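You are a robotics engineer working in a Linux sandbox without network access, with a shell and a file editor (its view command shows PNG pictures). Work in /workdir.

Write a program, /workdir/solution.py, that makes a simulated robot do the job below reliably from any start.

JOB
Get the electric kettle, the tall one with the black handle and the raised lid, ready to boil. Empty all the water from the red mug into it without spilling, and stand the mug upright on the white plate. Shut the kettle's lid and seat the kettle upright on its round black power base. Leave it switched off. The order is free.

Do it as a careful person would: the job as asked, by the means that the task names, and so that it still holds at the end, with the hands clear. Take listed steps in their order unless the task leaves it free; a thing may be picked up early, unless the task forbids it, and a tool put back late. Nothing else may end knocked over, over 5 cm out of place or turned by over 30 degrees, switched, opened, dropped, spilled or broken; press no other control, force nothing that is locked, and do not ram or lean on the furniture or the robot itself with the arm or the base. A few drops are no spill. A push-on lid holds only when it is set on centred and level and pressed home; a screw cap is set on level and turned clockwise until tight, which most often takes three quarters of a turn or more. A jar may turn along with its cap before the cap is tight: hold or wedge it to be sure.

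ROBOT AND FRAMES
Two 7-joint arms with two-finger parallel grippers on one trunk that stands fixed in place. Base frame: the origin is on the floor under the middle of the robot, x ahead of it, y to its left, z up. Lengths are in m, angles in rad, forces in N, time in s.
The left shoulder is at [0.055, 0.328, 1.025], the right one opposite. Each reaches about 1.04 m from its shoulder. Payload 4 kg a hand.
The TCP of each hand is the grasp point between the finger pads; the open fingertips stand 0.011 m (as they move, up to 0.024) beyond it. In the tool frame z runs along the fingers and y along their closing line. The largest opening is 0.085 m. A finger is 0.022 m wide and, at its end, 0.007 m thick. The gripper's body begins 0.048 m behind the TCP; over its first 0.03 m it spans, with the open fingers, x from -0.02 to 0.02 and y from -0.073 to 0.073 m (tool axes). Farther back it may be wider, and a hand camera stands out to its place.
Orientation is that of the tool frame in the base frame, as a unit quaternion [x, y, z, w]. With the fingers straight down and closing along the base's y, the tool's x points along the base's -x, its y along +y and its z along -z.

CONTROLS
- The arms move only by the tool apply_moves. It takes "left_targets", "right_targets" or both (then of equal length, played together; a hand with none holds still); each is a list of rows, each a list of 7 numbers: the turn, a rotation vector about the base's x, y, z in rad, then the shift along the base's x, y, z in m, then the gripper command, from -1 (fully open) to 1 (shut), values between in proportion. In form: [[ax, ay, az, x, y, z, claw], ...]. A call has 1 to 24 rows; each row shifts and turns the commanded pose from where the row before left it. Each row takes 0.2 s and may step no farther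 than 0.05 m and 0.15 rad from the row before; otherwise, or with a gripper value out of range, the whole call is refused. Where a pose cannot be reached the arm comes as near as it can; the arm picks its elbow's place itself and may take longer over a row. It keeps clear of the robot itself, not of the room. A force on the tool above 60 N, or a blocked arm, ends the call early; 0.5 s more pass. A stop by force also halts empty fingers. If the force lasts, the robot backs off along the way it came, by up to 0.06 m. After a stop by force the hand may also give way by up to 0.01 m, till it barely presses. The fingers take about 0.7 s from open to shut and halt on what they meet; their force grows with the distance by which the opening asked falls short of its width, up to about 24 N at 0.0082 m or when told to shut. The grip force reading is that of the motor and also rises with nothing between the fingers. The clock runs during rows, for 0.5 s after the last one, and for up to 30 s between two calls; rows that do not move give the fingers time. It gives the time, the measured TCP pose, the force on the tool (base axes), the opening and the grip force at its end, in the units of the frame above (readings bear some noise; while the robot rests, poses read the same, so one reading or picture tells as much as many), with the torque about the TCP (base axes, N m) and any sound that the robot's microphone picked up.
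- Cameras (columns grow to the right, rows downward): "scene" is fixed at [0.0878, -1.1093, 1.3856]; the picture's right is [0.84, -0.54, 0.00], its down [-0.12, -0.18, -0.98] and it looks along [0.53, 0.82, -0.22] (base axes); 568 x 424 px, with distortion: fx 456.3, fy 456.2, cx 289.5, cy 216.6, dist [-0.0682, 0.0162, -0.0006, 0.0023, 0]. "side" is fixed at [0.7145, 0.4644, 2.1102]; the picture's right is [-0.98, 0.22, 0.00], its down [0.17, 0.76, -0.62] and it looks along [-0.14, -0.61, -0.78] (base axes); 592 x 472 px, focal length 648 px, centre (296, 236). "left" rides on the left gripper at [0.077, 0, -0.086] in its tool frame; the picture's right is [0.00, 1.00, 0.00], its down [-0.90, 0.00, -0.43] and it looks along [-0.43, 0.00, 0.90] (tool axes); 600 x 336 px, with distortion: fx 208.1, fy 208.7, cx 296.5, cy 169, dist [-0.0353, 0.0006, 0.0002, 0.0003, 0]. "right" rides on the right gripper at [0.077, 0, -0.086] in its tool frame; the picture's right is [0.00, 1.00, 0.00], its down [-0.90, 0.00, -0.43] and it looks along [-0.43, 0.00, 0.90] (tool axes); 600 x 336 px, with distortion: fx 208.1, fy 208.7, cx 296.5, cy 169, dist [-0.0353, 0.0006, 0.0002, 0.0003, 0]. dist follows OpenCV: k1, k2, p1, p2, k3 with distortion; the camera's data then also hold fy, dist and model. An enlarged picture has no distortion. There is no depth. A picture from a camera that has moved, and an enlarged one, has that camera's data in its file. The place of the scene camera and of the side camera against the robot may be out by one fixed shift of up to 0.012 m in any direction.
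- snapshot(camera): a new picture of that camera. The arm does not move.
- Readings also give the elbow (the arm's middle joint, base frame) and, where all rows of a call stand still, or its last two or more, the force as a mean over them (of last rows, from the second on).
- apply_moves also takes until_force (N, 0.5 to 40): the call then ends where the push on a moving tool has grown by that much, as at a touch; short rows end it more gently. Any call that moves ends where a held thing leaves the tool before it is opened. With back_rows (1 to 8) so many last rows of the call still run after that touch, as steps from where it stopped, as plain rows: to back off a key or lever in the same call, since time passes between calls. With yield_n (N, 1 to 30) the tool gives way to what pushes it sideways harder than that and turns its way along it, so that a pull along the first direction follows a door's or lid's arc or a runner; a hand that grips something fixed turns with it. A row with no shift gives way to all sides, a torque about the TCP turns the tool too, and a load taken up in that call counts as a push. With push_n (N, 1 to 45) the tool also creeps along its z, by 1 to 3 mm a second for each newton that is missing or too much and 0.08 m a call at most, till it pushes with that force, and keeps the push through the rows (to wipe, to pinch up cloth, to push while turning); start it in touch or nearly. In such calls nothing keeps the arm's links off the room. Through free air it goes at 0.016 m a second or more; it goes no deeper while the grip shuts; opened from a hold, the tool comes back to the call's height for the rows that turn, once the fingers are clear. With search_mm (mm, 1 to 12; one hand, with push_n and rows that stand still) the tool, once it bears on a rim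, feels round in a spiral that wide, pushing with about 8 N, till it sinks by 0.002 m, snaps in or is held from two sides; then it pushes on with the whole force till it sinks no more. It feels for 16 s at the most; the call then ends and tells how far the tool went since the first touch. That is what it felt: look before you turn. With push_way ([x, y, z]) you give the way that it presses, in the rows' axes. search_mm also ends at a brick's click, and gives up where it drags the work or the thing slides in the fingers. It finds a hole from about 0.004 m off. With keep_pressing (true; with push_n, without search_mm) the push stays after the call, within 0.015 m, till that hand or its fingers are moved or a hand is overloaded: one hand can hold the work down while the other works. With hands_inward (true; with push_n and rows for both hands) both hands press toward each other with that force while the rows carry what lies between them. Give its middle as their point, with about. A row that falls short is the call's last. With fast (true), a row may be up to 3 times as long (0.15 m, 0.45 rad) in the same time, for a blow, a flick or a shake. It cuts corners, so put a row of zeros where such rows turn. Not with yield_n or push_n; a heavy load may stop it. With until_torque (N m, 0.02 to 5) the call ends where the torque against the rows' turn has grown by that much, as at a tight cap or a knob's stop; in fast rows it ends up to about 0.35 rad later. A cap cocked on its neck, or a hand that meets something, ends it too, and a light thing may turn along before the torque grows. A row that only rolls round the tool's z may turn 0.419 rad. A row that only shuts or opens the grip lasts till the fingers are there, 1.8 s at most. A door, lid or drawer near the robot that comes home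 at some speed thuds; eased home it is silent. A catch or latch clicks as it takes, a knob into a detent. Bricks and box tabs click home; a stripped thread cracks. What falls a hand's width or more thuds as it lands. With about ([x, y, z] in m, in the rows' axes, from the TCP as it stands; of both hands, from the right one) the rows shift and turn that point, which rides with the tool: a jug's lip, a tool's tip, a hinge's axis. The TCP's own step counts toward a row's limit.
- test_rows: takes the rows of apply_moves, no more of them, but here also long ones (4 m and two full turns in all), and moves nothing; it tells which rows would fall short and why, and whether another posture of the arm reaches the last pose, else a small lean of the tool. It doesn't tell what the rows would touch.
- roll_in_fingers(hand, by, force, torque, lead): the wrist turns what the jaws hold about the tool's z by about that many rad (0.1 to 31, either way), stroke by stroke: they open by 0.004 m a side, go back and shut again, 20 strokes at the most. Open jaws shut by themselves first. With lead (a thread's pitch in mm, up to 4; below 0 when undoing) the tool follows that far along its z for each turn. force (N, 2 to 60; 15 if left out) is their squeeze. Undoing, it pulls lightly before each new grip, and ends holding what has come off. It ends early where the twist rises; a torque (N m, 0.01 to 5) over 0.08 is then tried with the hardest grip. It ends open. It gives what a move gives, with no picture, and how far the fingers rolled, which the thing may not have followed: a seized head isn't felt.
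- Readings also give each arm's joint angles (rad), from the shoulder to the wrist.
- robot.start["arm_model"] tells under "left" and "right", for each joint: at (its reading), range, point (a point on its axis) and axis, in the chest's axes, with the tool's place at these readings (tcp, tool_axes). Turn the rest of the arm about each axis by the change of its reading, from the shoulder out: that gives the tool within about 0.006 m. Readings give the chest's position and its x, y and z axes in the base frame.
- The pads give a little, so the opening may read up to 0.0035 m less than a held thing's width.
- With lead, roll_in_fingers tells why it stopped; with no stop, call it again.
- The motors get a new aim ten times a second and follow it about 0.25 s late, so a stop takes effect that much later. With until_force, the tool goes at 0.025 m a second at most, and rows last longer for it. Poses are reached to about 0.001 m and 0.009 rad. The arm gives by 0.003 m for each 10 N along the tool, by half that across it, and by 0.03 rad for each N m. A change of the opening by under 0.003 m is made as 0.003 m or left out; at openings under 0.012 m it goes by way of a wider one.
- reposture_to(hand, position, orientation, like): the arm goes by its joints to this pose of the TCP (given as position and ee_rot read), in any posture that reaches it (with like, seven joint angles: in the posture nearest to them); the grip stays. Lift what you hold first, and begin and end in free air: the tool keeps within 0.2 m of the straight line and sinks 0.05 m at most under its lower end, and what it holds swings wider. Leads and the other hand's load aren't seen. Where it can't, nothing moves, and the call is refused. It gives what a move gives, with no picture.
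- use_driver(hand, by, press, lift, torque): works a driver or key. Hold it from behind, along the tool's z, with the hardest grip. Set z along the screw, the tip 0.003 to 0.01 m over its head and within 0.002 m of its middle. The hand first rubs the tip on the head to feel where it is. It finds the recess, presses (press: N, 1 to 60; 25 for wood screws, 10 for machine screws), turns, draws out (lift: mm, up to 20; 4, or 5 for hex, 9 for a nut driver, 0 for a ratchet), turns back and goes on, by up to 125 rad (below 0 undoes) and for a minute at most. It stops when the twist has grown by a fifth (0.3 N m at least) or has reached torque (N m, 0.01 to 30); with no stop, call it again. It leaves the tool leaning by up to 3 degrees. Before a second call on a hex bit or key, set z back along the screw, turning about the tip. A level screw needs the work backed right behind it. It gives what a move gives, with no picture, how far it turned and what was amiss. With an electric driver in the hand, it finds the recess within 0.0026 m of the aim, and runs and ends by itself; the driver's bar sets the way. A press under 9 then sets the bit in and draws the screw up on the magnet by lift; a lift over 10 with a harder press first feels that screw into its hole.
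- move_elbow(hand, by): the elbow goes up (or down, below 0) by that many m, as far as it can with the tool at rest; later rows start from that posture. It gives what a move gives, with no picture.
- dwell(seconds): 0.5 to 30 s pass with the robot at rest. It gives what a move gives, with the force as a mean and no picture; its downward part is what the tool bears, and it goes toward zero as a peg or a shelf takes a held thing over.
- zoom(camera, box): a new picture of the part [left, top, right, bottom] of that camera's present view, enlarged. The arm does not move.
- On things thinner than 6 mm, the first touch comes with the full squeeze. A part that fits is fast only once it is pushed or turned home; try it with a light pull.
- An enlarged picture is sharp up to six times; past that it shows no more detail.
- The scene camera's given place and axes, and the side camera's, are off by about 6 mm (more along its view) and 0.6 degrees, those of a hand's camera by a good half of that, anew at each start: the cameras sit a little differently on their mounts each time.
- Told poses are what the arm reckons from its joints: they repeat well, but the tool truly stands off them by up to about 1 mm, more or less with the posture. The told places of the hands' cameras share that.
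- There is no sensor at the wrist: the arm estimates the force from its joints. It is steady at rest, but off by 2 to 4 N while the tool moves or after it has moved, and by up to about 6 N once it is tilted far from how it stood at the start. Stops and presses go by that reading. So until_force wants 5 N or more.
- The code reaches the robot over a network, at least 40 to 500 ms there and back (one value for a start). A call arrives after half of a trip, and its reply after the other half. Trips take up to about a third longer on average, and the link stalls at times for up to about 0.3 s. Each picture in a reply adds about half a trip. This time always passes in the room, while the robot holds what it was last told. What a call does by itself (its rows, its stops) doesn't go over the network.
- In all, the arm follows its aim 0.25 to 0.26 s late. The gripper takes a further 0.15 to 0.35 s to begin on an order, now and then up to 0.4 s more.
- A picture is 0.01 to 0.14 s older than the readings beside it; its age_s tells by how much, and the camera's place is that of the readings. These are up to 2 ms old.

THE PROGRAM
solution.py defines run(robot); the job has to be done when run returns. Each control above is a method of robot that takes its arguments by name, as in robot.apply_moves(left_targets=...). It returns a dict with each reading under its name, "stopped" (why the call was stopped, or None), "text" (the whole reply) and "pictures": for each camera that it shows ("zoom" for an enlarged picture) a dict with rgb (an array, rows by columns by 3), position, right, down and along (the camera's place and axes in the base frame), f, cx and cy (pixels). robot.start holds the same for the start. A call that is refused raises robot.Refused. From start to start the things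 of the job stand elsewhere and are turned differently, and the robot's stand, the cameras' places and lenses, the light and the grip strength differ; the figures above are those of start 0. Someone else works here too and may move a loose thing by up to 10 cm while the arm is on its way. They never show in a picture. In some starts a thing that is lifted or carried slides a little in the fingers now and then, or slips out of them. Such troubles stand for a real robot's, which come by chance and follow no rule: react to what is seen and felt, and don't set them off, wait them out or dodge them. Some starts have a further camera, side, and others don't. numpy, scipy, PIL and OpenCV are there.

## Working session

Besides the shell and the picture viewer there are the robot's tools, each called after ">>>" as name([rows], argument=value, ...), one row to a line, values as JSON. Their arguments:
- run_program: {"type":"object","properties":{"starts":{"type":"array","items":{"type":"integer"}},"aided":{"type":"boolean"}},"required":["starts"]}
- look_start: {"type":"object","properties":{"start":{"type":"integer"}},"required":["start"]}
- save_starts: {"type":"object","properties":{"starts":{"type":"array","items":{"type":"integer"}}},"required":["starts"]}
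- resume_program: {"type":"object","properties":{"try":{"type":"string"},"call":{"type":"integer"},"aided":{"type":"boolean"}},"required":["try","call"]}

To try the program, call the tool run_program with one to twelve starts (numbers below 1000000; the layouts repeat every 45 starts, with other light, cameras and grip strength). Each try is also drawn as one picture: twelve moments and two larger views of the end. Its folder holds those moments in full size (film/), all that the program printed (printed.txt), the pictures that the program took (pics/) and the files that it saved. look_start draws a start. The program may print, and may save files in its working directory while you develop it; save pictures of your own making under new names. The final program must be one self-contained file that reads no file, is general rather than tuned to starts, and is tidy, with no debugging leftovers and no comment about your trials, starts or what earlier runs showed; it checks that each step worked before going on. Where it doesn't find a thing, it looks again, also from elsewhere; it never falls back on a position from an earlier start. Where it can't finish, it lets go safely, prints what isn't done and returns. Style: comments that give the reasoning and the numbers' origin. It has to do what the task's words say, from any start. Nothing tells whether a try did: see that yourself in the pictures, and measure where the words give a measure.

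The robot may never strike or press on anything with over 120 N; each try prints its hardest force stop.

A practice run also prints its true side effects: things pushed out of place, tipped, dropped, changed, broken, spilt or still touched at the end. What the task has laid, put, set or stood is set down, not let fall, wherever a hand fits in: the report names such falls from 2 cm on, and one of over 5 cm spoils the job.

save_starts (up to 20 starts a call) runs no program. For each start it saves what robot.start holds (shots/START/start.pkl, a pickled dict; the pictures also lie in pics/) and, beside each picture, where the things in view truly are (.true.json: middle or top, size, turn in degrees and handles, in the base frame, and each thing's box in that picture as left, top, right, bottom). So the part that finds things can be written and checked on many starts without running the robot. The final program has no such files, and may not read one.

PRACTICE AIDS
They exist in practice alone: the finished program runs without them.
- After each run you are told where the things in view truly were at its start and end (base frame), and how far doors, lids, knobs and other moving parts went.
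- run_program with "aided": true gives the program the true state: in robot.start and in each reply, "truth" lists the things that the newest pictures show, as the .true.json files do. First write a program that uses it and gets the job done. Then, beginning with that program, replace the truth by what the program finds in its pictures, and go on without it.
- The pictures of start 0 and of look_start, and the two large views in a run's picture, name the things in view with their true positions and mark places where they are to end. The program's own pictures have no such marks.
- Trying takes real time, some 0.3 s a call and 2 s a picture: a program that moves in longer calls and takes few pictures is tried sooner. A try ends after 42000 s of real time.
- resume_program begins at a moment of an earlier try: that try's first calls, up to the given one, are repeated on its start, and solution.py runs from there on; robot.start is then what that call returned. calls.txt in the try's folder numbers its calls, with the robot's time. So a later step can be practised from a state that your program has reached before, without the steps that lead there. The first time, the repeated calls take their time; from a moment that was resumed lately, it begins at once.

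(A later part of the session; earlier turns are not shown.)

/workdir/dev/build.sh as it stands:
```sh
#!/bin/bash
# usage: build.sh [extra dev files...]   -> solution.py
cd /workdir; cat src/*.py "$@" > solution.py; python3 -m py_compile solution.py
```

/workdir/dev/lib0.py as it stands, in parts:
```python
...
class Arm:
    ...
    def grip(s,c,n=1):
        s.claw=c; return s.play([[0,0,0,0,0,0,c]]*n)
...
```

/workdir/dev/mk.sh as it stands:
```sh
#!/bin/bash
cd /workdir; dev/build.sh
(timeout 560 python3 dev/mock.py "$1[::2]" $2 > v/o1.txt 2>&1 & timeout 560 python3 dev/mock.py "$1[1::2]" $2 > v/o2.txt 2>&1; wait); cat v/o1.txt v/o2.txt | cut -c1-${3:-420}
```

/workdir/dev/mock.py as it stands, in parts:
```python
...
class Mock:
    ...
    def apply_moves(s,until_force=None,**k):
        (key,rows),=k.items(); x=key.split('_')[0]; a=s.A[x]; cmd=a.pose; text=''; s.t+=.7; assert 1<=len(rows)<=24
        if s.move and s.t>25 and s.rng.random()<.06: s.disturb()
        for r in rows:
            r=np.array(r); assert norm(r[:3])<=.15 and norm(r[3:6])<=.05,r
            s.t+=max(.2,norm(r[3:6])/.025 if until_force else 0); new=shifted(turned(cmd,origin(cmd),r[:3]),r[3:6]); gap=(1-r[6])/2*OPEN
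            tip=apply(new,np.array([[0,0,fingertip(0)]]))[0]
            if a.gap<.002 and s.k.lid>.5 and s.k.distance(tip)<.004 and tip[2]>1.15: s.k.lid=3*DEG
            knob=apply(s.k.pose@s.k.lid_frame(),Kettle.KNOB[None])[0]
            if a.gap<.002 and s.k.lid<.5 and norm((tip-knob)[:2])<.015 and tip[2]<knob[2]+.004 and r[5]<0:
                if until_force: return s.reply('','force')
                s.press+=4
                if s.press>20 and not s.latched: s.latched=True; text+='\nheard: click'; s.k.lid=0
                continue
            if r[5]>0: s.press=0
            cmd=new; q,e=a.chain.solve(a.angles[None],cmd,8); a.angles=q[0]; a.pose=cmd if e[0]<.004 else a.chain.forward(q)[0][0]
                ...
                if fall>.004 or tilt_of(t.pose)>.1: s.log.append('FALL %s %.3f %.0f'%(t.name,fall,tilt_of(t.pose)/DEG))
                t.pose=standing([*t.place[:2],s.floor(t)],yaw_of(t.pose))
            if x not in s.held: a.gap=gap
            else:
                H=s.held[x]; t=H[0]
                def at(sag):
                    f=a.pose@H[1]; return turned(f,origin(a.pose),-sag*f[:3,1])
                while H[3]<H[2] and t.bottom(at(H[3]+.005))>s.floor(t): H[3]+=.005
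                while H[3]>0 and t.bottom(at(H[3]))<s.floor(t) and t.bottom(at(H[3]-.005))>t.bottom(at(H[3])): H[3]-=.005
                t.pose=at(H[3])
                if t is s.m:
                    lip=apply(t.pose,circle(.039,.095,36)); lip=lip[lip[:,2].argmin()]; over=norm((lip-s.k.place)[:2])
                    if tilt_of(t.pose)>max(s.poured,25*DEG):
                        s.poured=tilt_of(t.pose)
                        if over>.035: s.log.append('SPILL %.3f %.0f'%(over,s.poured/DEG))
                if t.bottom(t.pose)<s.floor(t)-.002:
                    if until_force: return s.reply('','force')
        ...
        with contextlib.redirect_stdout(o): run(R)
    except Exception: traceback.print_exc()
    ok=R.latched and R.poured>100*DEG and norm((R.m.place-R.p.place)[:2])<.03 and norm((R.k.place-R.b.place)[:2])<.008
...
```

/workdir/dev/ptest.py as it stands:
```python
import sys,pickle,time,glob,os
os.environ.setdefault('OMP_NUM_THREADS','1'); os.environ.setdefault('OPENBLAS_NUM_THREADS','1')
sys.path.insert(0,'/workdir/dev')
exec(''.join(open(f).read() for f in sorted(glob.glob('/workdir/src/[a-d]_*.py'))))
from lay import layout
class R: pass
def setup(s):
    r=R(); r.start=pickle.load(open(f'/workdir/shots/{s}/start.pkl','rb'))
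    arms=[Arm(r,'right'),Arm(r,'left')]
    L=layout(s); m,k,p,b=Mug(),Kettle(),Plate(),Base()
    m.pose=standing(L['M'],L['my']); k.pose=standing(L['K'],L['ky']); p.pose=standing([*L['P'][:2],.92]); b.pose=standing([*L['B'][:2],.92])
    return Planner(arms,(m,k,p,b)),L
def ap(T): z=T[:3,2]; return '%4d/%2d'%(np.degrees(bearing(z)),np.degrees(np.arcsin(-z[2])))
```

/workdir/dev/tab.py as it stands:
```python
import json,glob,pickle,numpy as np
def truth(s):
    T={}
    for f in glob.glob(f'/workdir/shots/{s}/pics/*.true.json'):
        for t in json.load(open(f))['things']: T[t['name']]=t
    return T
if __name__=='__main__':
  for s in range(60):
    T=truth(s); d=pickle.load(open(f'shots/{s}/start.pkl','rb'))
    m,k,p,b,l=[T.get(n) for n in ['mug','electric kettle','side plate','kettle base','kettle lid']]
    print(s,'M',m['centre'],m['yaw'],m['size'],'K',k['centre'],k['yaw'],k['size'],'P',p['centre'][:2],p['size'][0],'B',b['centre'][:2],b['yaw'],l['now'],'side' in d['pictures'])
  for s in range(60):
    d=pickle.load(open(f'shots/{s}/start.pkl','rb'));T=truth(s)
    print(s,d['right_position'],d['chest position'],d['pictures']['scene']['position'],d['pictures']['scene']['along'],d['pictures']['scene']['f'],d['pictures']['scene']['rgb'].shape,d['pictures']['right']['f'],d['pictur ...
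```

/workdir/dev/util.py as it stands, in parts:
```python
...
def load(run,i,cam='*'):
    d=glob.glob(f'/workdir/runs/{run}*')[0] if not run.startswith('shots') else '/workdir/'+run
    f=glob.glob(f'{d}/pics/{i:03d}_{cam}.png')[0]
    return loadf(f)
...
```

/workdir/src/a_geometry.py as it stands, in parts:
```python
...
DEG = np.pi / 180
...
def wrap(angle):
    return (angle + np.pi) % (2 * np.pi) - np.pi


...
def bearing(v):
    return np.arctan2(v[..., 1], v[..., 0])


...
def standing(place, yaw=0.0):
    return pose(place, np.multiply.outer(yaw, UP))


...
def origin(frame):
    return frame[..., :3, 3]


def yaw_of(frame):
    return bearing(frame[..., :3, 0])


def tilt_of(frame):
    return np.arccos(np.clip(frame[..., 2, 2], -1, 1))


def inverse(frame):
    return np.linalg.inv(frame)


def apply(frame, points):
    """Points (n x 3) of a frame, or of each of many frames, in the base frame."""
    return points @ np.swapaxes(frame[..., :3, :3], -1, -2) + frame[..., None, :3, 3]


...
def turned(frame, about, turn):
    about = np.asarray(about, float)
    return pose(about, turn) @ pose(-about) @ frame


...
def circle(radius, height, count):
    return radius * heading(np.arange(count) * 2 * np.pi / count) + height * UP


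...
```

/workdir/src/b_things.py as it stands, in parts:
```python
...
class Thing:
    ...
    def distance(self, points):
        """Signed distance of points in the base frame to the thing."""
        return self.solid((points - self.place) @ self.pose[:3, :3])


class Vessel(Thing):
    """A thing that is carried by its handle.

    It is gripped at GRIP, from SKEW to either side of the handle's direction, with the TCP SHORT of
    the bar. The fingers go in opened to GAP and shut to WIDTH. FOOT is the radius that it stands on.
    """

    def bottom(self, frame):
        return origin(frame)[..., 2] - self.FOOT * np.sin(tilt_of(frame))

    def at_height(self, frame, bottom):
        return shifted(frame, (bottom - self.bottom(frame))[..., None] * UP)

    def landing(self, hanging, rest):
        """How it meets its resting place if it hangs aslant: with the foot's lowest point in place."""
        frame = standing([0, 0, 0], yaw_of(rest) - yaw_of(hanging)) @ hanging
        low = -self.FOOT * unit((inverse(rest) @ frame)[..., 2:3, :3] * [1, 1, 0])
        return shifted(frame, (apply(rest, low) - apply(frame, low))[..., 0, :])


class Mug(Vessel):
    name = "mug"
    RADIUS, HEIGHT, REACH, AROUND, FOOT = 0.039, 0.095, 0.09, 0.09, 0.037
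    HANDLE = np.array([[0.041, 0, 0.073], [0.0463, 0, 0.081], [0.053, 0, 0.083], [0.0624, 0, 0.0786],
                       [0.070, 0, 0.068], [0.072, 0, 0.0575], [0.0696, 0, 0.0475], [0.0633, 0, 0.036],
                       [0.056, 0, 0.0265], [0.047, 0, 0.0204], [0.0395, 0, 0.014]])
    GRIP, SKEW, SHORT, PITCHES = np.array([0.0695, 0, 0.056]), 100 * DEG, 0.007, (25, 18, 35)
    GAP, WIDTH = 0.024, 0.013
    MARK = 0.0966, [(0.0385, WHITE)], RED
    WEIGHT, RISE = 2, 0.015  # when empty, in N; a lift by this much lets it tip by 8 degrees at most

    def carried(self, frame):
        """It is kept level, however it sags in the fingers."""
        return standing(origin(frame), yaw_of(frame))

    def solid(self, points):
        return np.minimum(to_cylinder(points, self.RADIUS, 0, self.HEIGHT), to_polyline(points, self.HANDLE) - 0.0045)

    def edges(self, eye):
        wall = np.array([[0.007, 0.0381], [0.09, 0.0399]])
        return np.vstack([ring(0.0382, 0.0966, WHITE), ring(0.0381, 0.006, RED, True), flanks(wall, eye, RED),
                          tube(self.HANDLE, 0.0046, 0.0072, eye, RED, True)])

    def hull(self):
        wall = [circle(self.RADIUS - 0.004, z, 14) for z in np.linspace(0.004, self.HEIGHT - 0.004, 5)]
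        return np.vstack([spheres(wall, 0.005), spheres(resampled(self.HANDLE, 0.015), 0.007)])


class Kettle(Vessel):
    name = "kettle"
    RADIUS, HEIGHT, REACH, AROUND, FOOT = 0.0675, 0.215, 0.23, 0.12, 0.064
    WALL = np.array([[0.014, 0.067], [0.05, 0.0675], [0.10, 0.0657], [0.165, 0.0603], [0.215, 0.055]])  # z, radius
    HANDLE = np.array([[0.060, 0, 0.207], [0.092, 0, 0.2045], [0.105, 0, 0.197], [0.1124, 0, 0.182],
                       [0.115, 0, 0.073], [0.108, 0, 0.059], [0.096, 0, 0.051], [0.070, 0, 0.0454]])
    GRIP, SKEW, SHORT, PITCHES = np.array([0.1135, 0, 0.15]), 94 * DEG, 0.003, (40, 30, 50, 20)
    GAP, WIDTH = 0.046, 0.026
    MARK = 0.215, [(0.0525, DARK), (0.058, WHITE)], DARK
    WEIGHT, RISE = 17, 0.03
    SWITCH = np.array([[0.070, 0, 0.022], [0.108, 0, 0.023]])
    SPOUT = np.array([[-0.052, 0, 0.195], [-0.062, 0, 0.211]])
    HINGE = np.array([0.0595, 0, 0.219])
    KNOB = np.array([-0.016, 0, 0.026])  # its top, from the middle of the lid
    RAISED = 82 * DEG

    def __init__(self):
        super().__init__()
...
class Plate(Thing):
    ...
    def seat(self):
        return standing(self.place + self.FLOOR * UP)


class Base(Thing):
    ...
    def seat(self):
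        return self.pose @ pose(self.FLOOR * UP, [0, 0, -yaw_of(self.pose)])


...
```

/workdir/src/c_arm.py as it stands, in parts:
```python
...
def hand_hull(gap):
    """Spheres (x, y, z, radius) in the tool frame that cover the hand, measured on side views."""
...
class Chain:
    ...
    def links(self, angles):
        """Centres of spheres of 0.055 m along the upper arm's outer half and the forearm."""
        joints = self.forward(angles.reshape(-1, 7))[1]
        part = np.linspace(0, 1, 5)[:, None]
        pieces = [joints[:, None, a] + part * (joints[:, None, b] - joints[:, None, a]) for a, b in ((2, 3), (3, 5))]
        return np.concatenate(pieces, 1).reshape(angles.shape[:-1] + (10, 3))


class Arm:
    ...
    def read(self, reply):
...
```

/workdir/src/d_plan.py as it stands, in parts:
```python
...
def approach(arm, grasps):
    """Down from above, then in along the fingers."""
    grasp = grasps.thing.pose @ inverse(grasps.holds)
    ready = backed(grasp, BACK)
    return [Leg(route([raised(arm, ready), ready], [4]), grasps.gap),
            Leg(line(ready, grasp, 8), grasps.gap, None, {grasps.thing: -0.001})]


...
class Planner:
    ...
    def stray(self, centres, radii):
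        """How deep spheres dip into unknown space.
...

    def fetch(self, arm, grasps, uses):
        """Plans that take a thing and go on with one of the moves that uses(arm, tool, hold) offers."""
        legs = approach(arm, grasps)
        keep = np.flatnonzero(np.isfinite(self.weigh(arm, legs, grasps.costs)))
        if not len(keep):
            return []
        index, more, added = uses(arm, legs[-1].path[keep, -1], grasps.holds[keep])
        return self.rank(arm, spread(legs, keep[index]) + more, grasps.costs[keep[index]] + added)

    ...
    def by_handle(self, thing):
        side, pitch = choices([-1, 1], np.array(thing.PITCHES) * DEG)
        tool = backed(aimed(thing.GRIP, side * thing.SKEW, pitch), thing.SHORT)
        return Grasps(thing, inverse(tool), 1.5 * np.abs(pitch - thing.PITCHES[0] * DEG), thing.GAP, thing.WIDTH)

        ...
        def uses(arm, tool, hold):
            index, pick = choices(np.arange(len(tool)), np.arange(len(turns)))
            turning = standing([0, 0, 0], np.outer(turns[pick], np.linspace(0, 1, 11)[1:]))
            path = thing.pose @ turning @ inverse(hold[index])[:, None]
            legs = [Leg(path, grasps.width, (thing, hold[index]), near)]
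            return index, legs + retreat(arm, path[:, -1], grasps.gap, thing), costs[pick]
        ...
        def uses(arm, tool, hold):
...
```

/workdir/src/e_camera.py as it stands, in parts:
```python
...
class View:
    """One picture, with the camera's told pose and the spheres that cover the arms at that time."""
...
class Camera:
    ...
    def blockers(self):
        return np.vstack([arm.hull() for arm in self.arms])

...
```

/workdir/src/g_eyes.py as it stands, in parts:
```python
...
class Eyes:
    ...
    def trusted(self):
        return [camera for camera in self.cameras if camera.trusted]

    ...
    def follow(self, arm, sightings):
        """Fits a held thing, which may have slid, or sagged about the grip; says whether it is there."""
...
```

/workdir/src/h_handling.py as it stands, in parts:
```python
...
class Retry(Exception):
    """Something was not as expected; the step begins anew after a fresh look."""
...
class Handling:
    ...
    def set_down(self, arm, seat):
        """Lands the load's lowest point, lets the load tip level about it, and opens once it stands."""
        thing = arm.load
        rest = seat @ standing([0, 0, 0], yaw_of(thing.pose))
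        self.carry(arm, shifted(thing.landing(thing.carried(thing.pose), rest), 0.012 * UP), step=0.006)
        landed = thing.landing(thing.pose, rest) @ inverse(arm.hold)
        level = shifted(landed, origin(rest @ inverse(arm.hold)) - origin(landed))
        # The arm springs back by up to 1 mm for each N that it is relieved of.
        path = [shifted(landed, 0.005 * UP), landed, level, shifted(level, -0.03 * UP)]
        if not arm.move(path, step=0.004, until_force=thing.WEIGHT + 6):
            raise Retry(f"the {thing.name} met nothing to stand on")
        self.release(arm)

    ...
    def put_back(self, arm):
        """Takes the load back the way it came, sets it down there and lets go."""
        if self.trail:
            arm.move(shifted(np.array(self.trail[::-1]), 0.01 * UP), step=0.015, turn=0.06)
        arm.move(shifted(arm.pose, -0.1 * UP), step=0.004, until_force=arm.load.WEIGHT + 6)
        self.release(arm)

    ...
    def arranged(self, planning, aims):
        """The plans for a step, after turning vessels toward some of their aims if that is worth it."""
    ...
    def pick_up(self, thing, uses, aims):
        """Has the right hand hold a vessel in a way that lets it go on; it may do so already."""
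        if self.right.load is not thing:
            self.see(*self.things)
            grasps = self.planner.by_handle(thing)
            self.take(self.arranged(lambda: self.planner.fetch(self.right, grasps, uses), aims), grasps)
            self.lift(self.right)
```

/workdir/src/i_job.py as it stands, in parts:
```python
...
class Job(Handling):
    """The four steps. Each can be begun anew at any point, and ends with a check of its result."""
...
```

```bash
cd /workdir; python3 - <<'E'
p='dev/mock.py'; s=open(p).read()
s=s.replace("s.k.distance(tip)<.004","s.k.distance(tip[None])[0]<.004").replace("t.bottom(at(H[3]-.005))>t.bottom(at(H[3]))","tilt_of(at(H[3]-.005))<tilt_of(at(H[3]))")
s=s.replace("except Exception: traceback.print_exc()","except Exception: print(traceback.format_exc()[-700:])")
open(p,'w').write(s)
p='src/h_handling.py'; s=open(p).read()
s=s.replace("step=0.004, until_force=thing.WEIGHT + 6","step=0.003, until_force=thing.WEIGHT + 4").replace("arm.load.WEIGHT + 6","arm.load.WEIGHT + 4")
open(p,'w').write(s)
E
dev/mk.sh "range(45)"
```

```text
 0 ok  m126 k-170 t345+28 rep4 r:mug 126>-49 c2.2 c0.3 c0.2 c0.9  
 2 ok  m-28 k153 t292+6 rep1 c1.5 c0.4 c0.2 c0.9  
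 4 ok  m-84 k23 t377+14 rep3 r:mug -84>-50 c1.4 c1.1 c0.2 l:ket 23>80 c0.0  
 6 ok  m-6 k19 t380+20 rep4 r:mug -6>-50 c1.3 c1.2 c0.2 l:ket 19>80 c0.1  
 8 ok  m-138 k5 t380+31 rep4 r:mug -138>-49 c3.9 c1.4 c0.2 r:ket 5>-50 c0.6  
10 ok  m25 k13 t389+19 rep6 r:mug 25>-50 c1.6 c2.1 c0.2 l:ket 13>80 c0.0  
12 ok  m15 k159 t331+18 rep3 r:mug 15>-49 c1.5 c0.3 c0.2 c0.1  
14 ok  m147 k159 t342+19 rep3 r:mug 147>-49 c2.0 c0.3 c0.2 c1.3  
16 ok  m108 k124 t334+11 rep3 r:mug 108>-49 c1.2 c0.5 c0.2 c0.3  
18 ok  m49 k9 t368+13 rep3 r:mug 49>-49 c1.2 l:ket 9>109 c0.6 c0.2 c0.0  
20 ok  m70 k-7 t295+6 rep1 c1.1 c1.3 c0.2 c0.4  
22 ok  m78 k78 t330+8 rep2 r:mug 78>-49 c0.7 c1.5 c0.2 c1.0  
24 ok  m103 k29 t395+21 rep5 r:mug 103>-49 c1.5 c1.1 c0.2 l:ket 29>79 c0.0  
26 ok  m42 k-87 t386+32 rep4 c3.2 RETRY(no way found to carry it on) r:ket -87>-29 c2.1 c1.0 c0.2 c0.3  
28 ok  m19 k74 t382+16 rep4 r:mug 19>-49 c0.9 c0.6 c0.2 l:ket 74>109 c0.2  
30 ok  m-99 k-9 t363+9 rep3 r:mug -99>179 c1.1 r:ket -9>-89 c0.3 c0.4 c0.2  
32 ok  m-89 k-174 t330+20 rep3 r:mug -89>-40 c1.9 c0.3 c0.2 c0.5  
34 ok  m-15 k138 t321+14 rep0 l:mug -15>-50 c0.9 c0.5 c0.4 c0.1  
36 ok  m131 k-119 t340+13 rep3 r:ket -119>-29 c2.1 c1.2 c0.4 c0.6  
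38 ok  m-174 k-101 t327+25 rep2 r:ket -101>-29 c3.0 c1.1 c0.2 c0.1  
40 ok  m-82 k-24 t337+12 rep2 r:mug -82>180 c1.4 c1.2 c0.2 c0.3  
42 ok  m-162 k39 t341+19 rep4 c2.0 c0.8 c0.2 l:ket 39>79 c0.1  
44 ok  m-89 k46 t395+14 rep7 r:mug -89>-50 c0.9 c0.9 c0.2 l:ket 46>80 c0.0  
 1 ok  m-165 k-167 t337+36 rep4 r:mug -165>-50 c2.8 c0.3 c0.2 c0.6  
 3 ok  m-19 k162 t304+15 rep3 c2.5 c0.3 c0.2 c0.1  
 5 ok  m-86 k80 t316+12 rep1 r:mug -86>-50 c0.9 c1.4 c0.2 c0.9  
 7 ok  m-141 k73 t325+37 rep2 r:mug -141>179 c2.0 c1.1 c0.2 c0.0  
 9 ok  m3 k-105 t384+43 rep6 l:ket -105>180 r:mug 3>-50 c1.8 c0.2 c0.2 c0.1  
11 ok  m-121 k113 t330+13 rep2 r:mug -121>-50 c1.1 c0.7 c0.2 c0.0  
13 ok  m-95 k-94 t362+28 rep2 r:ket -94>-30 r:mug -95>180 c1.7 c0.9 c0.2 c0.2  
15 ok  m89 k123 t337+25 rep3 r:mug 89>-49 c1.7 c0.5 c0.2 c0.0  
17 ok  m-62 k140 t286+18 rep1 c2.2 c0.4 c0.2 c0.1  
19 ok  m-5 k-45 t341+32 rep2 r:mug -5>179 c2.8 c0.8 c0.2 c0.9  
21 ok  m175 k-83 t347+17 rep1 c3.7 RETRY(no way found to carry it on) c1.8 c0.3 c0.2 c0.7  
23 ok  m129 k-106 t422+32 rep2 r:ket -106>-30 c3.2 RETRY(no way found to carry it on) c3.1 RETRY(the arm fell short) RETRY(no way found to carry it on) c2.7 c1.1 c0.2 c0.2  
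25 ok  m88 k-88 t340+12 rep2 c1.9 RETRY(no way found to carry it on) c0.9 c0.3 c0.2 c0.1  
27 ok  m102 k172 t341+21 rep4 r:mug 102>-49 c1.9 c0.3 c0.2 c0.1  
29 ok  m65 k-15 t301+10 rep4 c1.5 c1.2 c0.2 c0.6  
31 ok  m-13 k-96 t376+28 rep2 r:ket -96>-29 r:mug -13>-180 c1.8 c1.2 c0.4 c0.4  
33 ok  m50 k-173 t335+36 rep2 r:mug 50>-49 c2.8 c0.3 c0.2 c0.5  
35 ok  m34 k88 t327+14 rep3 r:mug 34>-50 c1.0 c0.9 c0.2 c0.0  
37 BAD m94 k96 t118+9 rep1 c- RETRY(no way found for the arm) c- RETRY(no way found for the arm) c- RETRY(no way found for the arm) c- RETRY(no way found for the arm) c- RETRY(no way found for the arm) c- RETRY(no way found for the arm) c- RETRY(no way found for the arm) c- RETRY(no way found for the arm) c- RETRY(no way found for the arm) c- RETRY(no way found for the arm) c- RETRY(no way found for the arm) c- RETRY
39 ok  m-89 k-89 t422+33 rep1 r:mug -89>-179 c3.4 RETRY(no way found to carry it on) c2.4 RETRY(the arm fell short) FALL mug -0.004 6 RETRY(no way found to carry it on) c2.6 c0.3 c0.2 c0.1  
41 ok  m19 k-180 t355+20 rep2 r:ket -180>109 r:mug 19>-49 c0.9 c0.7 c0.2 c0.3  
43 ok  m8 k166 t318+17 rep2 r:mug 8>-49 c1.8 c0.3 c0.2 c0.1  
```

```bash
cd /workdir; cat > dev/g5.py <<'E'
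import sys; sys.path.insert(0,'/workdir/dev')
from ptest import *
def info(P,p):
    H=inverse(p.paths[1][-1])@P.mug.pose; M0=p.paths[4][-1]@H; M=p.paths[5][-1]@H; lip=apply(M,circle(.039,.095,72))[:,2].min()-1.135-.02
    way=bearing(M[:3,2]); side=wrap(way+np.pi-yaw_of(M0))/DEG
    paths=np.concatenate(p.paths); q,sl=p.arm.chain.follow(p.angles[None],paths[None]); q=q[0]; c=p.arm.chain
    ends=np.minimum(q-c.low,c.high-q); ends[:,3]=np.minimum(ends[:,3],q[:,3]-.35); i,j=np.unravel_index(ends.argmin(),ends.shape)
    hand=hand_hull(.013); C=apply(paths,hand[:,:3]); st=P.stray(C,hand[:,3]).max(); L=c.links(q); 
    return '%.1f x%.3f s%3d yaw%4d g%s slack%.2f(q%d@%d) stray%.2f elbow%.2f'%(p.cost,lip,side,yaw_of(M0)/DEG,ap(p.paths[1][-1]),sl[0],j+1,i,st,L[:,4,2].min())
if __name__=='__main__':
  for s in eval(sys.argv[1]):
    P,L=setup(s); r,l=P.arms; g=P.by_handle(P.mug); print(s,L['M'][:2],L['K'][:2])
    for my in (-50,180):
        P.mug.pose=standing(L['M'],my*DEG)
        for ky in range(-180,180,30):
            P.kettle.pose=standing(L['K'],ky*DEG); f=P.fetch(r,g,P.pours); print('  ',my,ky,info(P,f[0]) if f else '-',flush=True)
E
python3 dev/g5.py "[0,1,30]"
```

```text
0 [ 0.50669769 -0.27372411] [ 0.66051385 -0.08344326]
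   -50 -180 1.7 x0.015 s-19 yaw -45 g  49/24 slack0.36(q7@12) stray0.00 elbow1.35
   -50 -150 -
   -50 -120 -
   -50 -90 -
   -50 -60 -
   -50 -30 6.4 x-0.000 s 19 yaw-150 g  49/24 slack0.36(q7@12) stray0.00 elbow1.16
   -50 0 2.5 x0.000 s  0 yaw-105 g  49/34 slack0.27(q6@32) stray0.00 elbow1.30
   -50 30 0.9 x-0.000 s  0 yaw -75 g  49/24 slack0.36(q7@12) stray0.00 elbow1.35
   -50 60 0.9 x-0.000 s  0 yaw -45 g  49/24 slack0.36(q7@12) stray0.00 elbow1.35
   -50 90 0.9 x-0.000 s  0 yaw -45 g  49/24 slack0.36(q7@12) stray0.00 elbow1.35
   -50 120 0.9 x-0.000 s  0 yaw -45 g  49/24 slack0.36(q7@12) stray0.00 elbow1.35
   -50 150 1.2 x0.015 s  0 yaw -45 g  49/24 slack0.36(q7@12) stray0.00 elbow1.35
   180 -180 5.1 x0.035 s  0 yaw -45 g -80/34 slack0.07(q6@0) stray0.00 elbow1.27
   180 -150 -
   180 -120 7.6 x0.015 s 20 yaw 105 g  79/25 slack0.09(q1@34) stray0.02 elbow1.23
   180 -90 3.0 x0.035 s  0 yaw 135 g  79/34 slack0.22(q6@0) stray0.00 elbow1.34
   180 -60 2.0 x0.000 s  0 yaw 105 g  79/34 slack0.22(q6@0) stray0.00 elbow1.34
   180 -30 1.8 x0.000 s  0 yaw 135 g  79/34 slack0.22(q6@0) stray0.00 elbow1.34
   180 0 1.8 x0.000 s  0 yaw 135 g  79/34 slack0.22(q6@0) stray0.00 elbow1.34
   180 30 1.8 x0.000 s  0 yaw 135 g  79/34 slack0.22(q6@0) stray0.00 elbow1.34
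   180 60 3.3 x0.000 s-19 yaw-180 g  79/25 slack0.24(q6@0) stray0.02 elbow1.29
   180 90 3.5 x0.015 s  0 yaw-105 g -80/24 slack0.09(q6@0) stray0.00 elbow1.27
   180 120 4.0 x0.000 s 19 yaw -45 g -80/24 slack0.09(q6@0) stray0.00 elbow1.27
   180 150 4.3 x0.000 s  0 yaw -45 g -80/18 slack0.11(q6@0) stray0.00 elbow1.24
1 [ 0.48257985 -0.19728949] [ 0.56917984 -0.02680157]
   -50 -180 2.2 x0.035 s  0 yaw -45 g  49/34 slack0.35(q4@11) stray0.00 elbow1.41
   -50 -150 -
   -50 -120 -
   -50 -90 -
   -50 -60 -
   -50 -30 8.2 x-0.000 s 19 yaw-150 g  49/24 slack0.23(q4@10) stray0.00 elbow1.17
   -50 0 3.7 x0.000 s  0 yaw-105 g  49/34 slack0.31(q4@11) stray0.00 elbow1.24
   -50 30 1.3 x0.000 s  0 yaw -75 g  49/34 slack0.35(q4@11) stray0.00 elbow1.40
   -50 60 1.2 x0.000 s  0 yaw -59 g  49/34 slack0.35(q4@11) stray0.00 elbow1.42
   -50 90 1.3 x0.000 s  0 yaw -59 g  49/34 slack0.35(q4@11) stray0.00 elbow1.42
   -50 120 1.3 x0.000 s  0 yaw -29 g  49/34 slack0.35(q4@11) stray0.00 elbow1.35
   -50 150 1.5 x0.015 s  0 yaw -29 g  49/34 slack0.35(q4@11) stray0.00 elbow1.35
   180 -180 -
   180 -150 -
   180 -120 -
   180 -90 4.7 x0.035 s 19 yaw 119 g  79/34 slack0.34(q4@13) stray0.00 elbow1.32
   180 -60 2.5 x0.015 s-20 yaw 150 g  79/34 slack0.34(q4@13) stray0.00 elbow1.36
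   180 -30 1.9 x0.000 s  0 yaw 135 g  79/34 slack0.34(q4@13) stray0.00 elbow1.36
   180 0 1.9 x0.000 s  0 yaw 150 g  79/34 slack0.32(q6@34) stray0.00 elbow1.36
   180 30 1.8 x0.000 s  0 yaw 150 g  79/34 slack0.32(q6@34) stray0.00 elbow1.36
   180 60 2.6 x-0.000 s-19 yaw-180 g  79/34 slack0.16(q6@30) stray0.00 elbow1.32
   180 90 5.2 x0.000 s-19 yaw-150 g  79/18 slack0.28(q6@31) stray0.03 elbow1.25
   180 120 -
   180 150 -
30 [ 0.67584711 -0.12402407] [0.64348615 0.06555674]
   -50 -180 1.4 x0.015 s-19 yaw -45 g  49/24 slack0.46(q7@12) stray0.00 elbow1.34
   -50 -150 -
   -50 -120 -
   -50 -90 -
   -50 -60 -
   -50 -30 -
   -50 0 4.0 x0.000 s 19 yaw-119 g  49/34 slack0.38(q4@33) stray0.00 elbow1.21
   -50 30 1.0 x0.000 s  0 yaw -75 g  49/24 slack0.46(q7@12) stray0.00 elbow1.31
   -50 60 0.6 x0.000 s  0 yaw -45 g  49/24 slack0.46(q7@12) stray0.00 elbow1.34
   -50 90 0.6 x0.000 s  0 yaw -45 g  49/24 slack0.46(q7@12) stray0.00 elbow1.34
   -50 120 0.6 x0.000 s  0 yaw -45 g  49/24 slack0.46(q7@12) stray0.00 elbow1.34
   -50 150 0.9 x0.015 s  0 yaw -45 g  49/24 slack0.46(q7@12) stray0.00 elbow1.34
   180 -180 -
   180 -150 -
   180 -120 -
   180 -90 -
   180 -60 -
   180 -30 1.6 x0.000 s  0 yaw 165 g  79/18 slack0.43(q6@0) stray0.00 elbow1.29
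   180 0 1.1 x0.000 s  0 yaw 150 g  79/25 slack0.40(q6@0) stray0.00 elbow1.32
   180 30 1.1 x0.000 s  0 yaw 150 g  79/25 slack0.40(q6@0) stray0.00 elbow1.32
   180 60 1.6 x0.000 s  0 yaw 165 g  79/18 slack0.43(q6@0) stray0.00 elbow1.29
   180 90 -
   180 120 -
   180 150 -
```

```bash
cd /workdir; python3 - <<'E'
import sys; sys.path.insert(0,'dev')
from tab import truth
T=truth(37)
for k,v in T.items(): print(k, {a:b for a,b in v.items() if a not in('name','box')} if 'kettle' in k or k in('mug','side plate') else v['centre'])
E
cat runs/019_start2/printed.txt | head -20; tail -5 runs/019_start2/calls.txt | cut -c1-200
```

```text
mug {'centre': [0.709, -0.194, 0.968], 'size': [0.116, 0.078, 0.095], 'yaw': 94.0, 'tilt': 0, 'foot_top_z': [0.92, 1.015], 'handles': [[0.705, -0.141, 0.975]]}
electric kettle {'centre': [0.571, -0.188, 1.031], 'size': [0.2, 0.133, 0.221], 'yaw': 96.0, 'tilt': 0, 'foot_top_z': [0.92, 1.141], 'handles': [[0.562, -0.107, 1.045]]}
side plate {'centre': [0.612, -0.656, 0.93], 'size': [0.2, 0.197, 0.02], 'yaw': 5.0, 'tilt': 0, 'foot_top_z': [0.92, 0.94]}
kettle lid {'centre': [0.569, -0.169, 1.195], 'handles': [[0.567, -0.148, 1.214]], 'moves': 'turns', 'axis': [-0.99, -0.11, 0.0], 'pivot': [0.568, -0.161, 1.139], 'now': 81.9, 'shut_open': [0.0, 82.0]}
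kettle base {'centre': [0.895, -0.474, 0.931], 'size': [0.156, 0.156, 0.023], 'yaw': -92.0, 'tilt': 0, 'foot_top_z': [0.92, 0.943]}
cross-head screwdriver [0.6, 0.53, 0.934]
kettle switch {'centre': [0.564, -0.122, 0.942], 'handles': [[0.563, -0.117, 0.946]], 'moves': 'turns', 'axis': [-0.99, -0.11, 0.0], 'pivot': [0.568, -0.16, 0.942], 'now': -0.0, 'shut_open': [0.0, 14.0]}
blanking cap [0.67, 0.32, 0.944]
gas union [0.67, 0.32, 0.935]
hob screw [0.636, 0.1, 0.923]
pliers [0.671, 0.548, 0.928]
detail brush [0.74, 0.365, 0.928]
tool drawer [0.565, 0.169, 0.774]
34 87.1 s zoom
35 90.4 s apply_moves
36 92.0 s apply_moves
37 97.3 s apply_moves
38 97.7 s zoom
```

View /workdir/runs/021_start37/film.png

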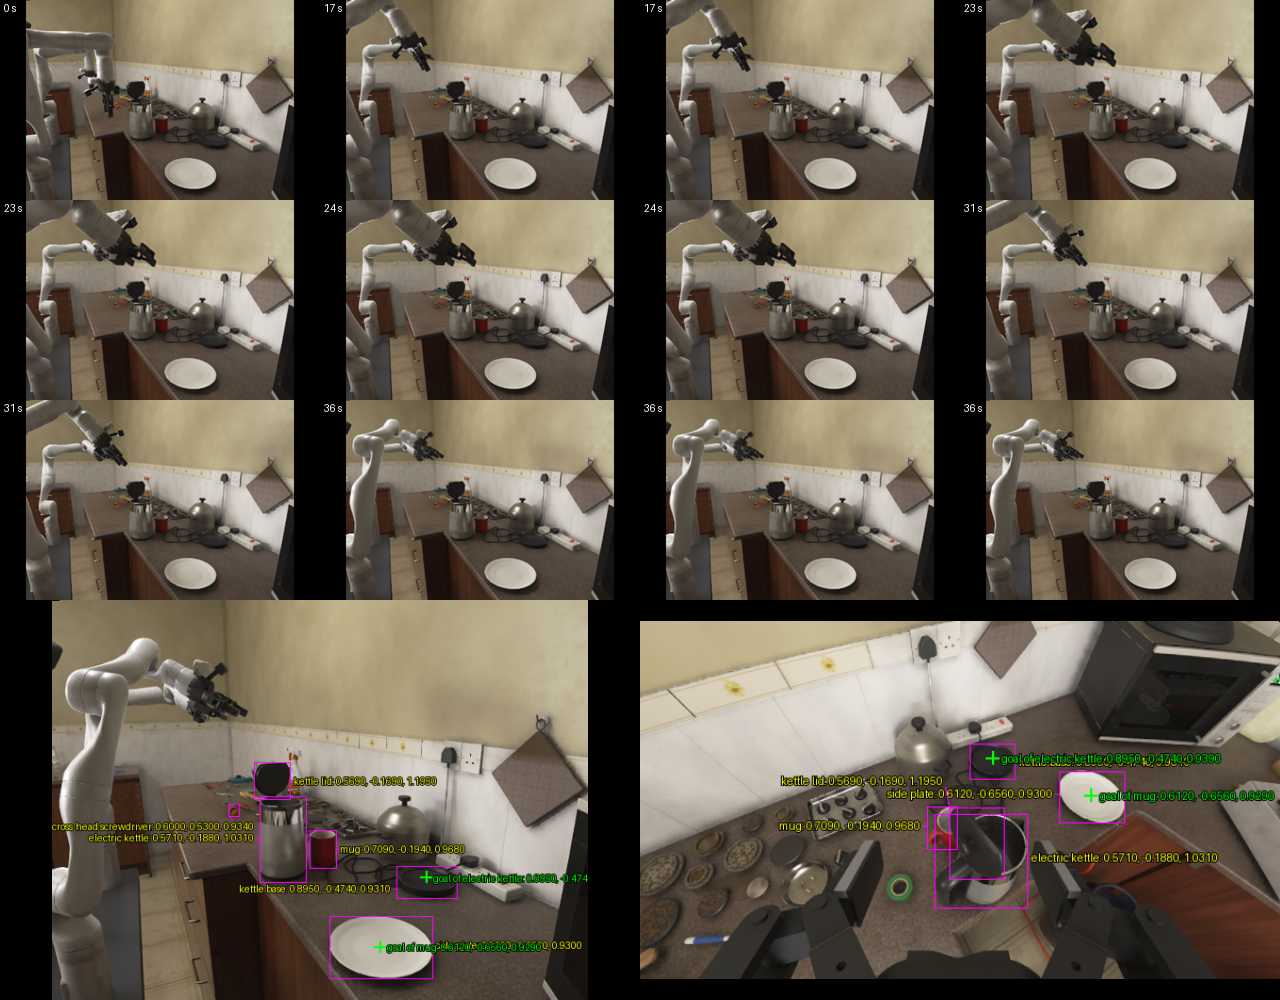

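```bash
cd /workdir; python3 - <<'E'
p='src/d_plan.py'; s=open(p).read()
s=s.replace('''        index, more, added = uses(arm, legs[-1].path[keep, -1], grasps.holds[keep])
''','''        index, more, added = uses(arm, legs[-1].path[keep, -1], grasps.holds[keep] @ sag)
''').replace('''    def fetch(self, arm, grasps, uses):
        """Plans that take a thing and go on with one of the moves that uses(arm, tool, hold) offers."""
        legs = approach(arm, grasps)
''','''    def fetch(self, arm, grasps, uses, sag=np.eye(4)):
        """Plans that take a thing and go on with one of the moves that uses(arm, tool, hold) offers."""
        legs = approach(arm, grasps)
''')
open(p,'w').write(s)
p='src/b_things.py'; s=open(p).read()
s=s.replace('''    def bottom(self, frame):''','''    def sagged(self, angle):
        """Its pose in its own former frame after it has sagged about the grip."""
        return turned(np.eye(4), self.GRIP, [0, -angle, 0])

    def bottom(self, frame):''')
s=s.replace("    WEIGHT, RISE = 2, 0.015  # when empty, in N; a lift by this much lets it tip by 8 degrees at most\n","    WEIGHT, SAG, RISE = 2, 11 * DEG, 0.015\n").replace("WEIGHT, RISE = 17, 0.03","WEIGHT, SAG, RISE = 17, 8 * DEG, 0.03")
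s=s.replace('''    the bar. The fingers go in opened to GAP and shut to WIDTH. FOOT is the radius that it stands on.
''','''    the bar. The fingers go in opened to GAP and shut to WIDTH. FOOT is the radius that it stands on.
    It weighs WEIGHT (N) when it is set down, sags by about SAG in the fingers, and is lifted by RISE
    at a time, which lets it tip by no more than 10 degrees.
''')
open(p,'w').write(s)
p='src/h_handling.py'; s=open(p).read()
s=s.replace('''            grasps = self.planner.by_handle(thing)
            self.take(self.arranged(lambda: self.planner.fetch(self.right, grasps, uses), aims), grasps)
''','''            grasps, sag = self.planner.by_handle(thing), thing.sagged(thing.SAG)
            self.take(self.arranged(lambda: self.planner.fetch(self.right, grasps, uses, sag), aims), grasps)
''')
open(p,'w').write(s)
E
cat > dev/wrap.py <<'E'


# ======== dev only
import pickle, sys, traceback, time as _time
NAMES = {'mug': 'mug', 'kettle': 'electric kettle', 'plate': 'side plate', 'power base': 'kettle base'}
MID = {'mug': [.0182, 0, .0475], 'kettle': [.032, 0, .111], 'plate': [0, 0, .01], 'power base': [0, 0, .0115]}
np.set_printoptions(precision=3, suppress=True, linewidth=200)
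class Spy:
    def __init__(s, robot):
        s.r = robot; s.start = robot.start; s.Refused = robot.Refused; s.T = {}; s.n = 0; s.t = 0; s.pics = 0; s.fresh = set(); s.lines = []
        s.take(robot.start, 'start')
    def take(s, r, name):
        s.t = r.get('time', s.t)
        for t in r.get('truth', []): s.T[t['name']] = t; s.fresh.add(t['name'])
        if name not in ('zoom', 'snapshot', 'start'):
            for l in r['text'].split('\n'):
                if l and not l.startswith(('time', 'left_', 'right_', 'chest', 'truth', 'right joints', 'left joints')) and 'would reach' not in l and 'every row' not in l and 'as much as was asked' not in l:
                    say('    >', name[:4], l[:170])
        return r
    def __getattr__(s, name):
        def call(**k):
            s.n += 1; s.pics += name in ('zoom', 'snapshot')
            try: return s.take(getattr(s.r, name)(**k), name)
            except s.Refused as e: say('    REFUSED', name, str(e)[:150]); raise
        return call
SPY = JOB = None; LOG = []; VIEWS = {}
def say(*a): print('%5.0f [%d/%d]' % (SPY.t, SPY.n, SPY.pics) if SPY else '', *a, flush=True)
def err(t):
    T = SPY.T.get(NAMES[t.name])
    if T is None or t.pose is None: return ''
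    d = (apply(t.pose, np.array([MID[t.name]]))[0] - T['centre']) * 1000
    return 'e(%.0f %.0f %.0f)' % tuple(d) + (' y%.0f/%.0f' % (yaw_of(t.pose) / DEG, T['yaw']) if t.HANDLE is not None else '') + ' t%.0f/%d' % (tilt_of(t.pose) / DEG, T['tilt']) + ('' if NAMES[t.name] in SPY.fresh else ' old')
def state():
    return dict(things={t.name: t.pose for t in JOB.things}, lid=JOB.kettle.lid, errors={c.name: c.error for c in JOB.eyes.cameras},
                arms={a.side: (a.pose, a.angles, a.gap, a.load and a.load.name, a.hold) for a in JOB.arms})
_vinit = View.__init__
def vinit(s, camera, picture, blockers):
    _vinit(s, camera, picture, blockers); s.number = SPY.pics
    if len(blockers): VIEWS[SPY.pics] = (camera.name, blockers.astype(np.float32))
View.__init__ = vinit
_agree = agreement; LAST = [0, 0]
def agreement(scans):
    LAST[:] = _agree(scans); return tuple(LAST)
def logged(name):
    f = getattr(Eyes, name)
    def g(s, *a, **k):
        e = dict(what=name, thing=a[0].name if a and isinstance(a[0], Thing) else None, first=SPY.pics + 1, before=state(), call=SPY.n); SPY.fresh = set(); c = _time.process_time()
        out = f(s, *a, **k)
        e.update(last=SPY.pics, after=state(), out=out, T={k: v for k, v in SPY.T.items() if 'kettle' in k or k in NAMES.values()}); LOG.append(e)
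        if e['thing']:
            held = [x for x in JOB.arms if x.load is a[0]]
            extra = ' HELD gap%.4f F%s' % (held[0].gap, held[0].force.round(0)) if held else ''
            say('  ', name, a[0].name, 'ok' if out else 'NOT SEEN', 'a%.2f/%d' % tuple(LAST), err(a[0]), extra, '%.1fs' % (_time.process_time() - c), '#%d' % (len(LOG) - 1))
        elif name == 'lid_raised': say('   lid', out, SPY.T.get('kettle lid', {}).get('now'), '#%d' % (len(LOG) - 1))
        elif name == 'calibrate': say('   trusted', [c.name for c in s.trusted()])
        return out
    setattr(Eyes, name, g)
for n in ('look', 'identify', 'lid_raised', 'glance', 'calibrate'): logged(n)
def told(name):
    f = getattr(Job, name)
    def g(s, *a, **k):
        say(name, *[x.name if isinstance(x, Thing) else x.side if isinstance(x, Arm) else '' for x in a], *(['F', a[0].force.round(0), 'gap', a[0].gap] if a and isinstance(a[0], Arm) else []))
        if name == 'begin' and a[0]:
            p = a[0][0]; z = p.paths[1][-1][:3, 2]; say('   plan %s cost %.1f az %.0f pitch %.0f' % (p.arm.side, p.cost, bearing(z) / DEG, np.arcsin(-z[2]) / DEG))
        out = f(s, *a, **k)
        if name == 'stands_on': o = inverse(a[1].seat()) @ a[0].pose; say('   on seat', origin(o), 'tilt %.1f' % (tilt_of(o) / DEG), out)
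        if name == 'convey':
            say('   end pose: tilt %.0f yaw %.0f' % (tilt_of(out[-1]) / DEG, yaw_of(out[0]) / DEG), origin(out[-1]) - a[2].place, 'q', a[0].angles.round(1))
        return out
    setattr(Job, name, g)
for n in ('find', 'empty_mug', 'place_mug', 'shut_lid', 'seat_kettle', 'swivel', 'begin', 'lift', 'convey', 'set_down', 'release', 'put_back', 'stands_on'):
    _name = n; told(n); getattr(Job, n).__name__ = n
_rinit = Retry.__init__
Retry.__init__ = lambda s, m: (say('RETRY', m, JOB.right.force.round(0), JOB.right.gap), _rinit(s, m))[1]
_jinit = Job.__init__
def jinit(s, robot):
    global JOB; JOB = s; _jinit(s, robot)
Job.__init__ = jinit
_run = run
def run(robot):
    global SPY
    real = sys.stdout; sys.stdout = open('out.txt', 'w')
    try:
        SPY = Spy(robot); _run(SPY)
    except Exception: traceback.print_exc(file=sys.stdout)
    finally:
        say('end'); pickle.dump((LOG, VIEWS), open('log.pkl', 'wb')); sys.stdout.close(); sys.stdout = real
E
dev/mk.sh "[21,23,25,26,39,38,36,19]"; dev/build.sh dev/wrap.py
```

```text
21 ok  m175 k-83 t363+19 rep3 c4.0 RETRY(no way found to carry it on) c2.5 c0.3 c0.2 c1.2  
25 ok  m88 k-88 t340+10 rep2 c1.6 RETRY(no way found to carry it on) c0.9 c0.3 c0.2 c0.1  
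39 ok  m-89 k-89 t428+27 rep2 r:mug -89>-179 c3.6 RETRY(no way found to carry it on) c3.3 RETRY(the arm fell short) FALL mug -0.004 6 RETRY(no way found to carry it on) c3.8 c0.3 c0.2 c0.1  
36 ok  m131 k-119 t340+11 rep3 r:ket -119>-29 c2.0 c1.2 c0.4 c0.4  
23 ok  m129 k-106 t422+31 rep2 r:ket -106>-30 c3.6 RETRY(no way found to carry it on) c3.4 RETRY(the arm fell short) RETRY(no way found to carry it on) c2.7 c1.1 c0.2 c0.1  
26 ok  m42 k-87 t391+27 rep5 c3.1 RETRY(no way found to carry it on) r:ket -87>-29 c2.1 c1.0 c0.2 c0.3  
38 ok  m-174 k-101 t327+22 rep2 r:ket -101>-29 c3.0 c1.1 c0.2 c0.1  
19 ok  m-5 k-45 t332+25 rep1 r:mug -5>179 c2.7 c0.8 c0.2 c0.8  
```

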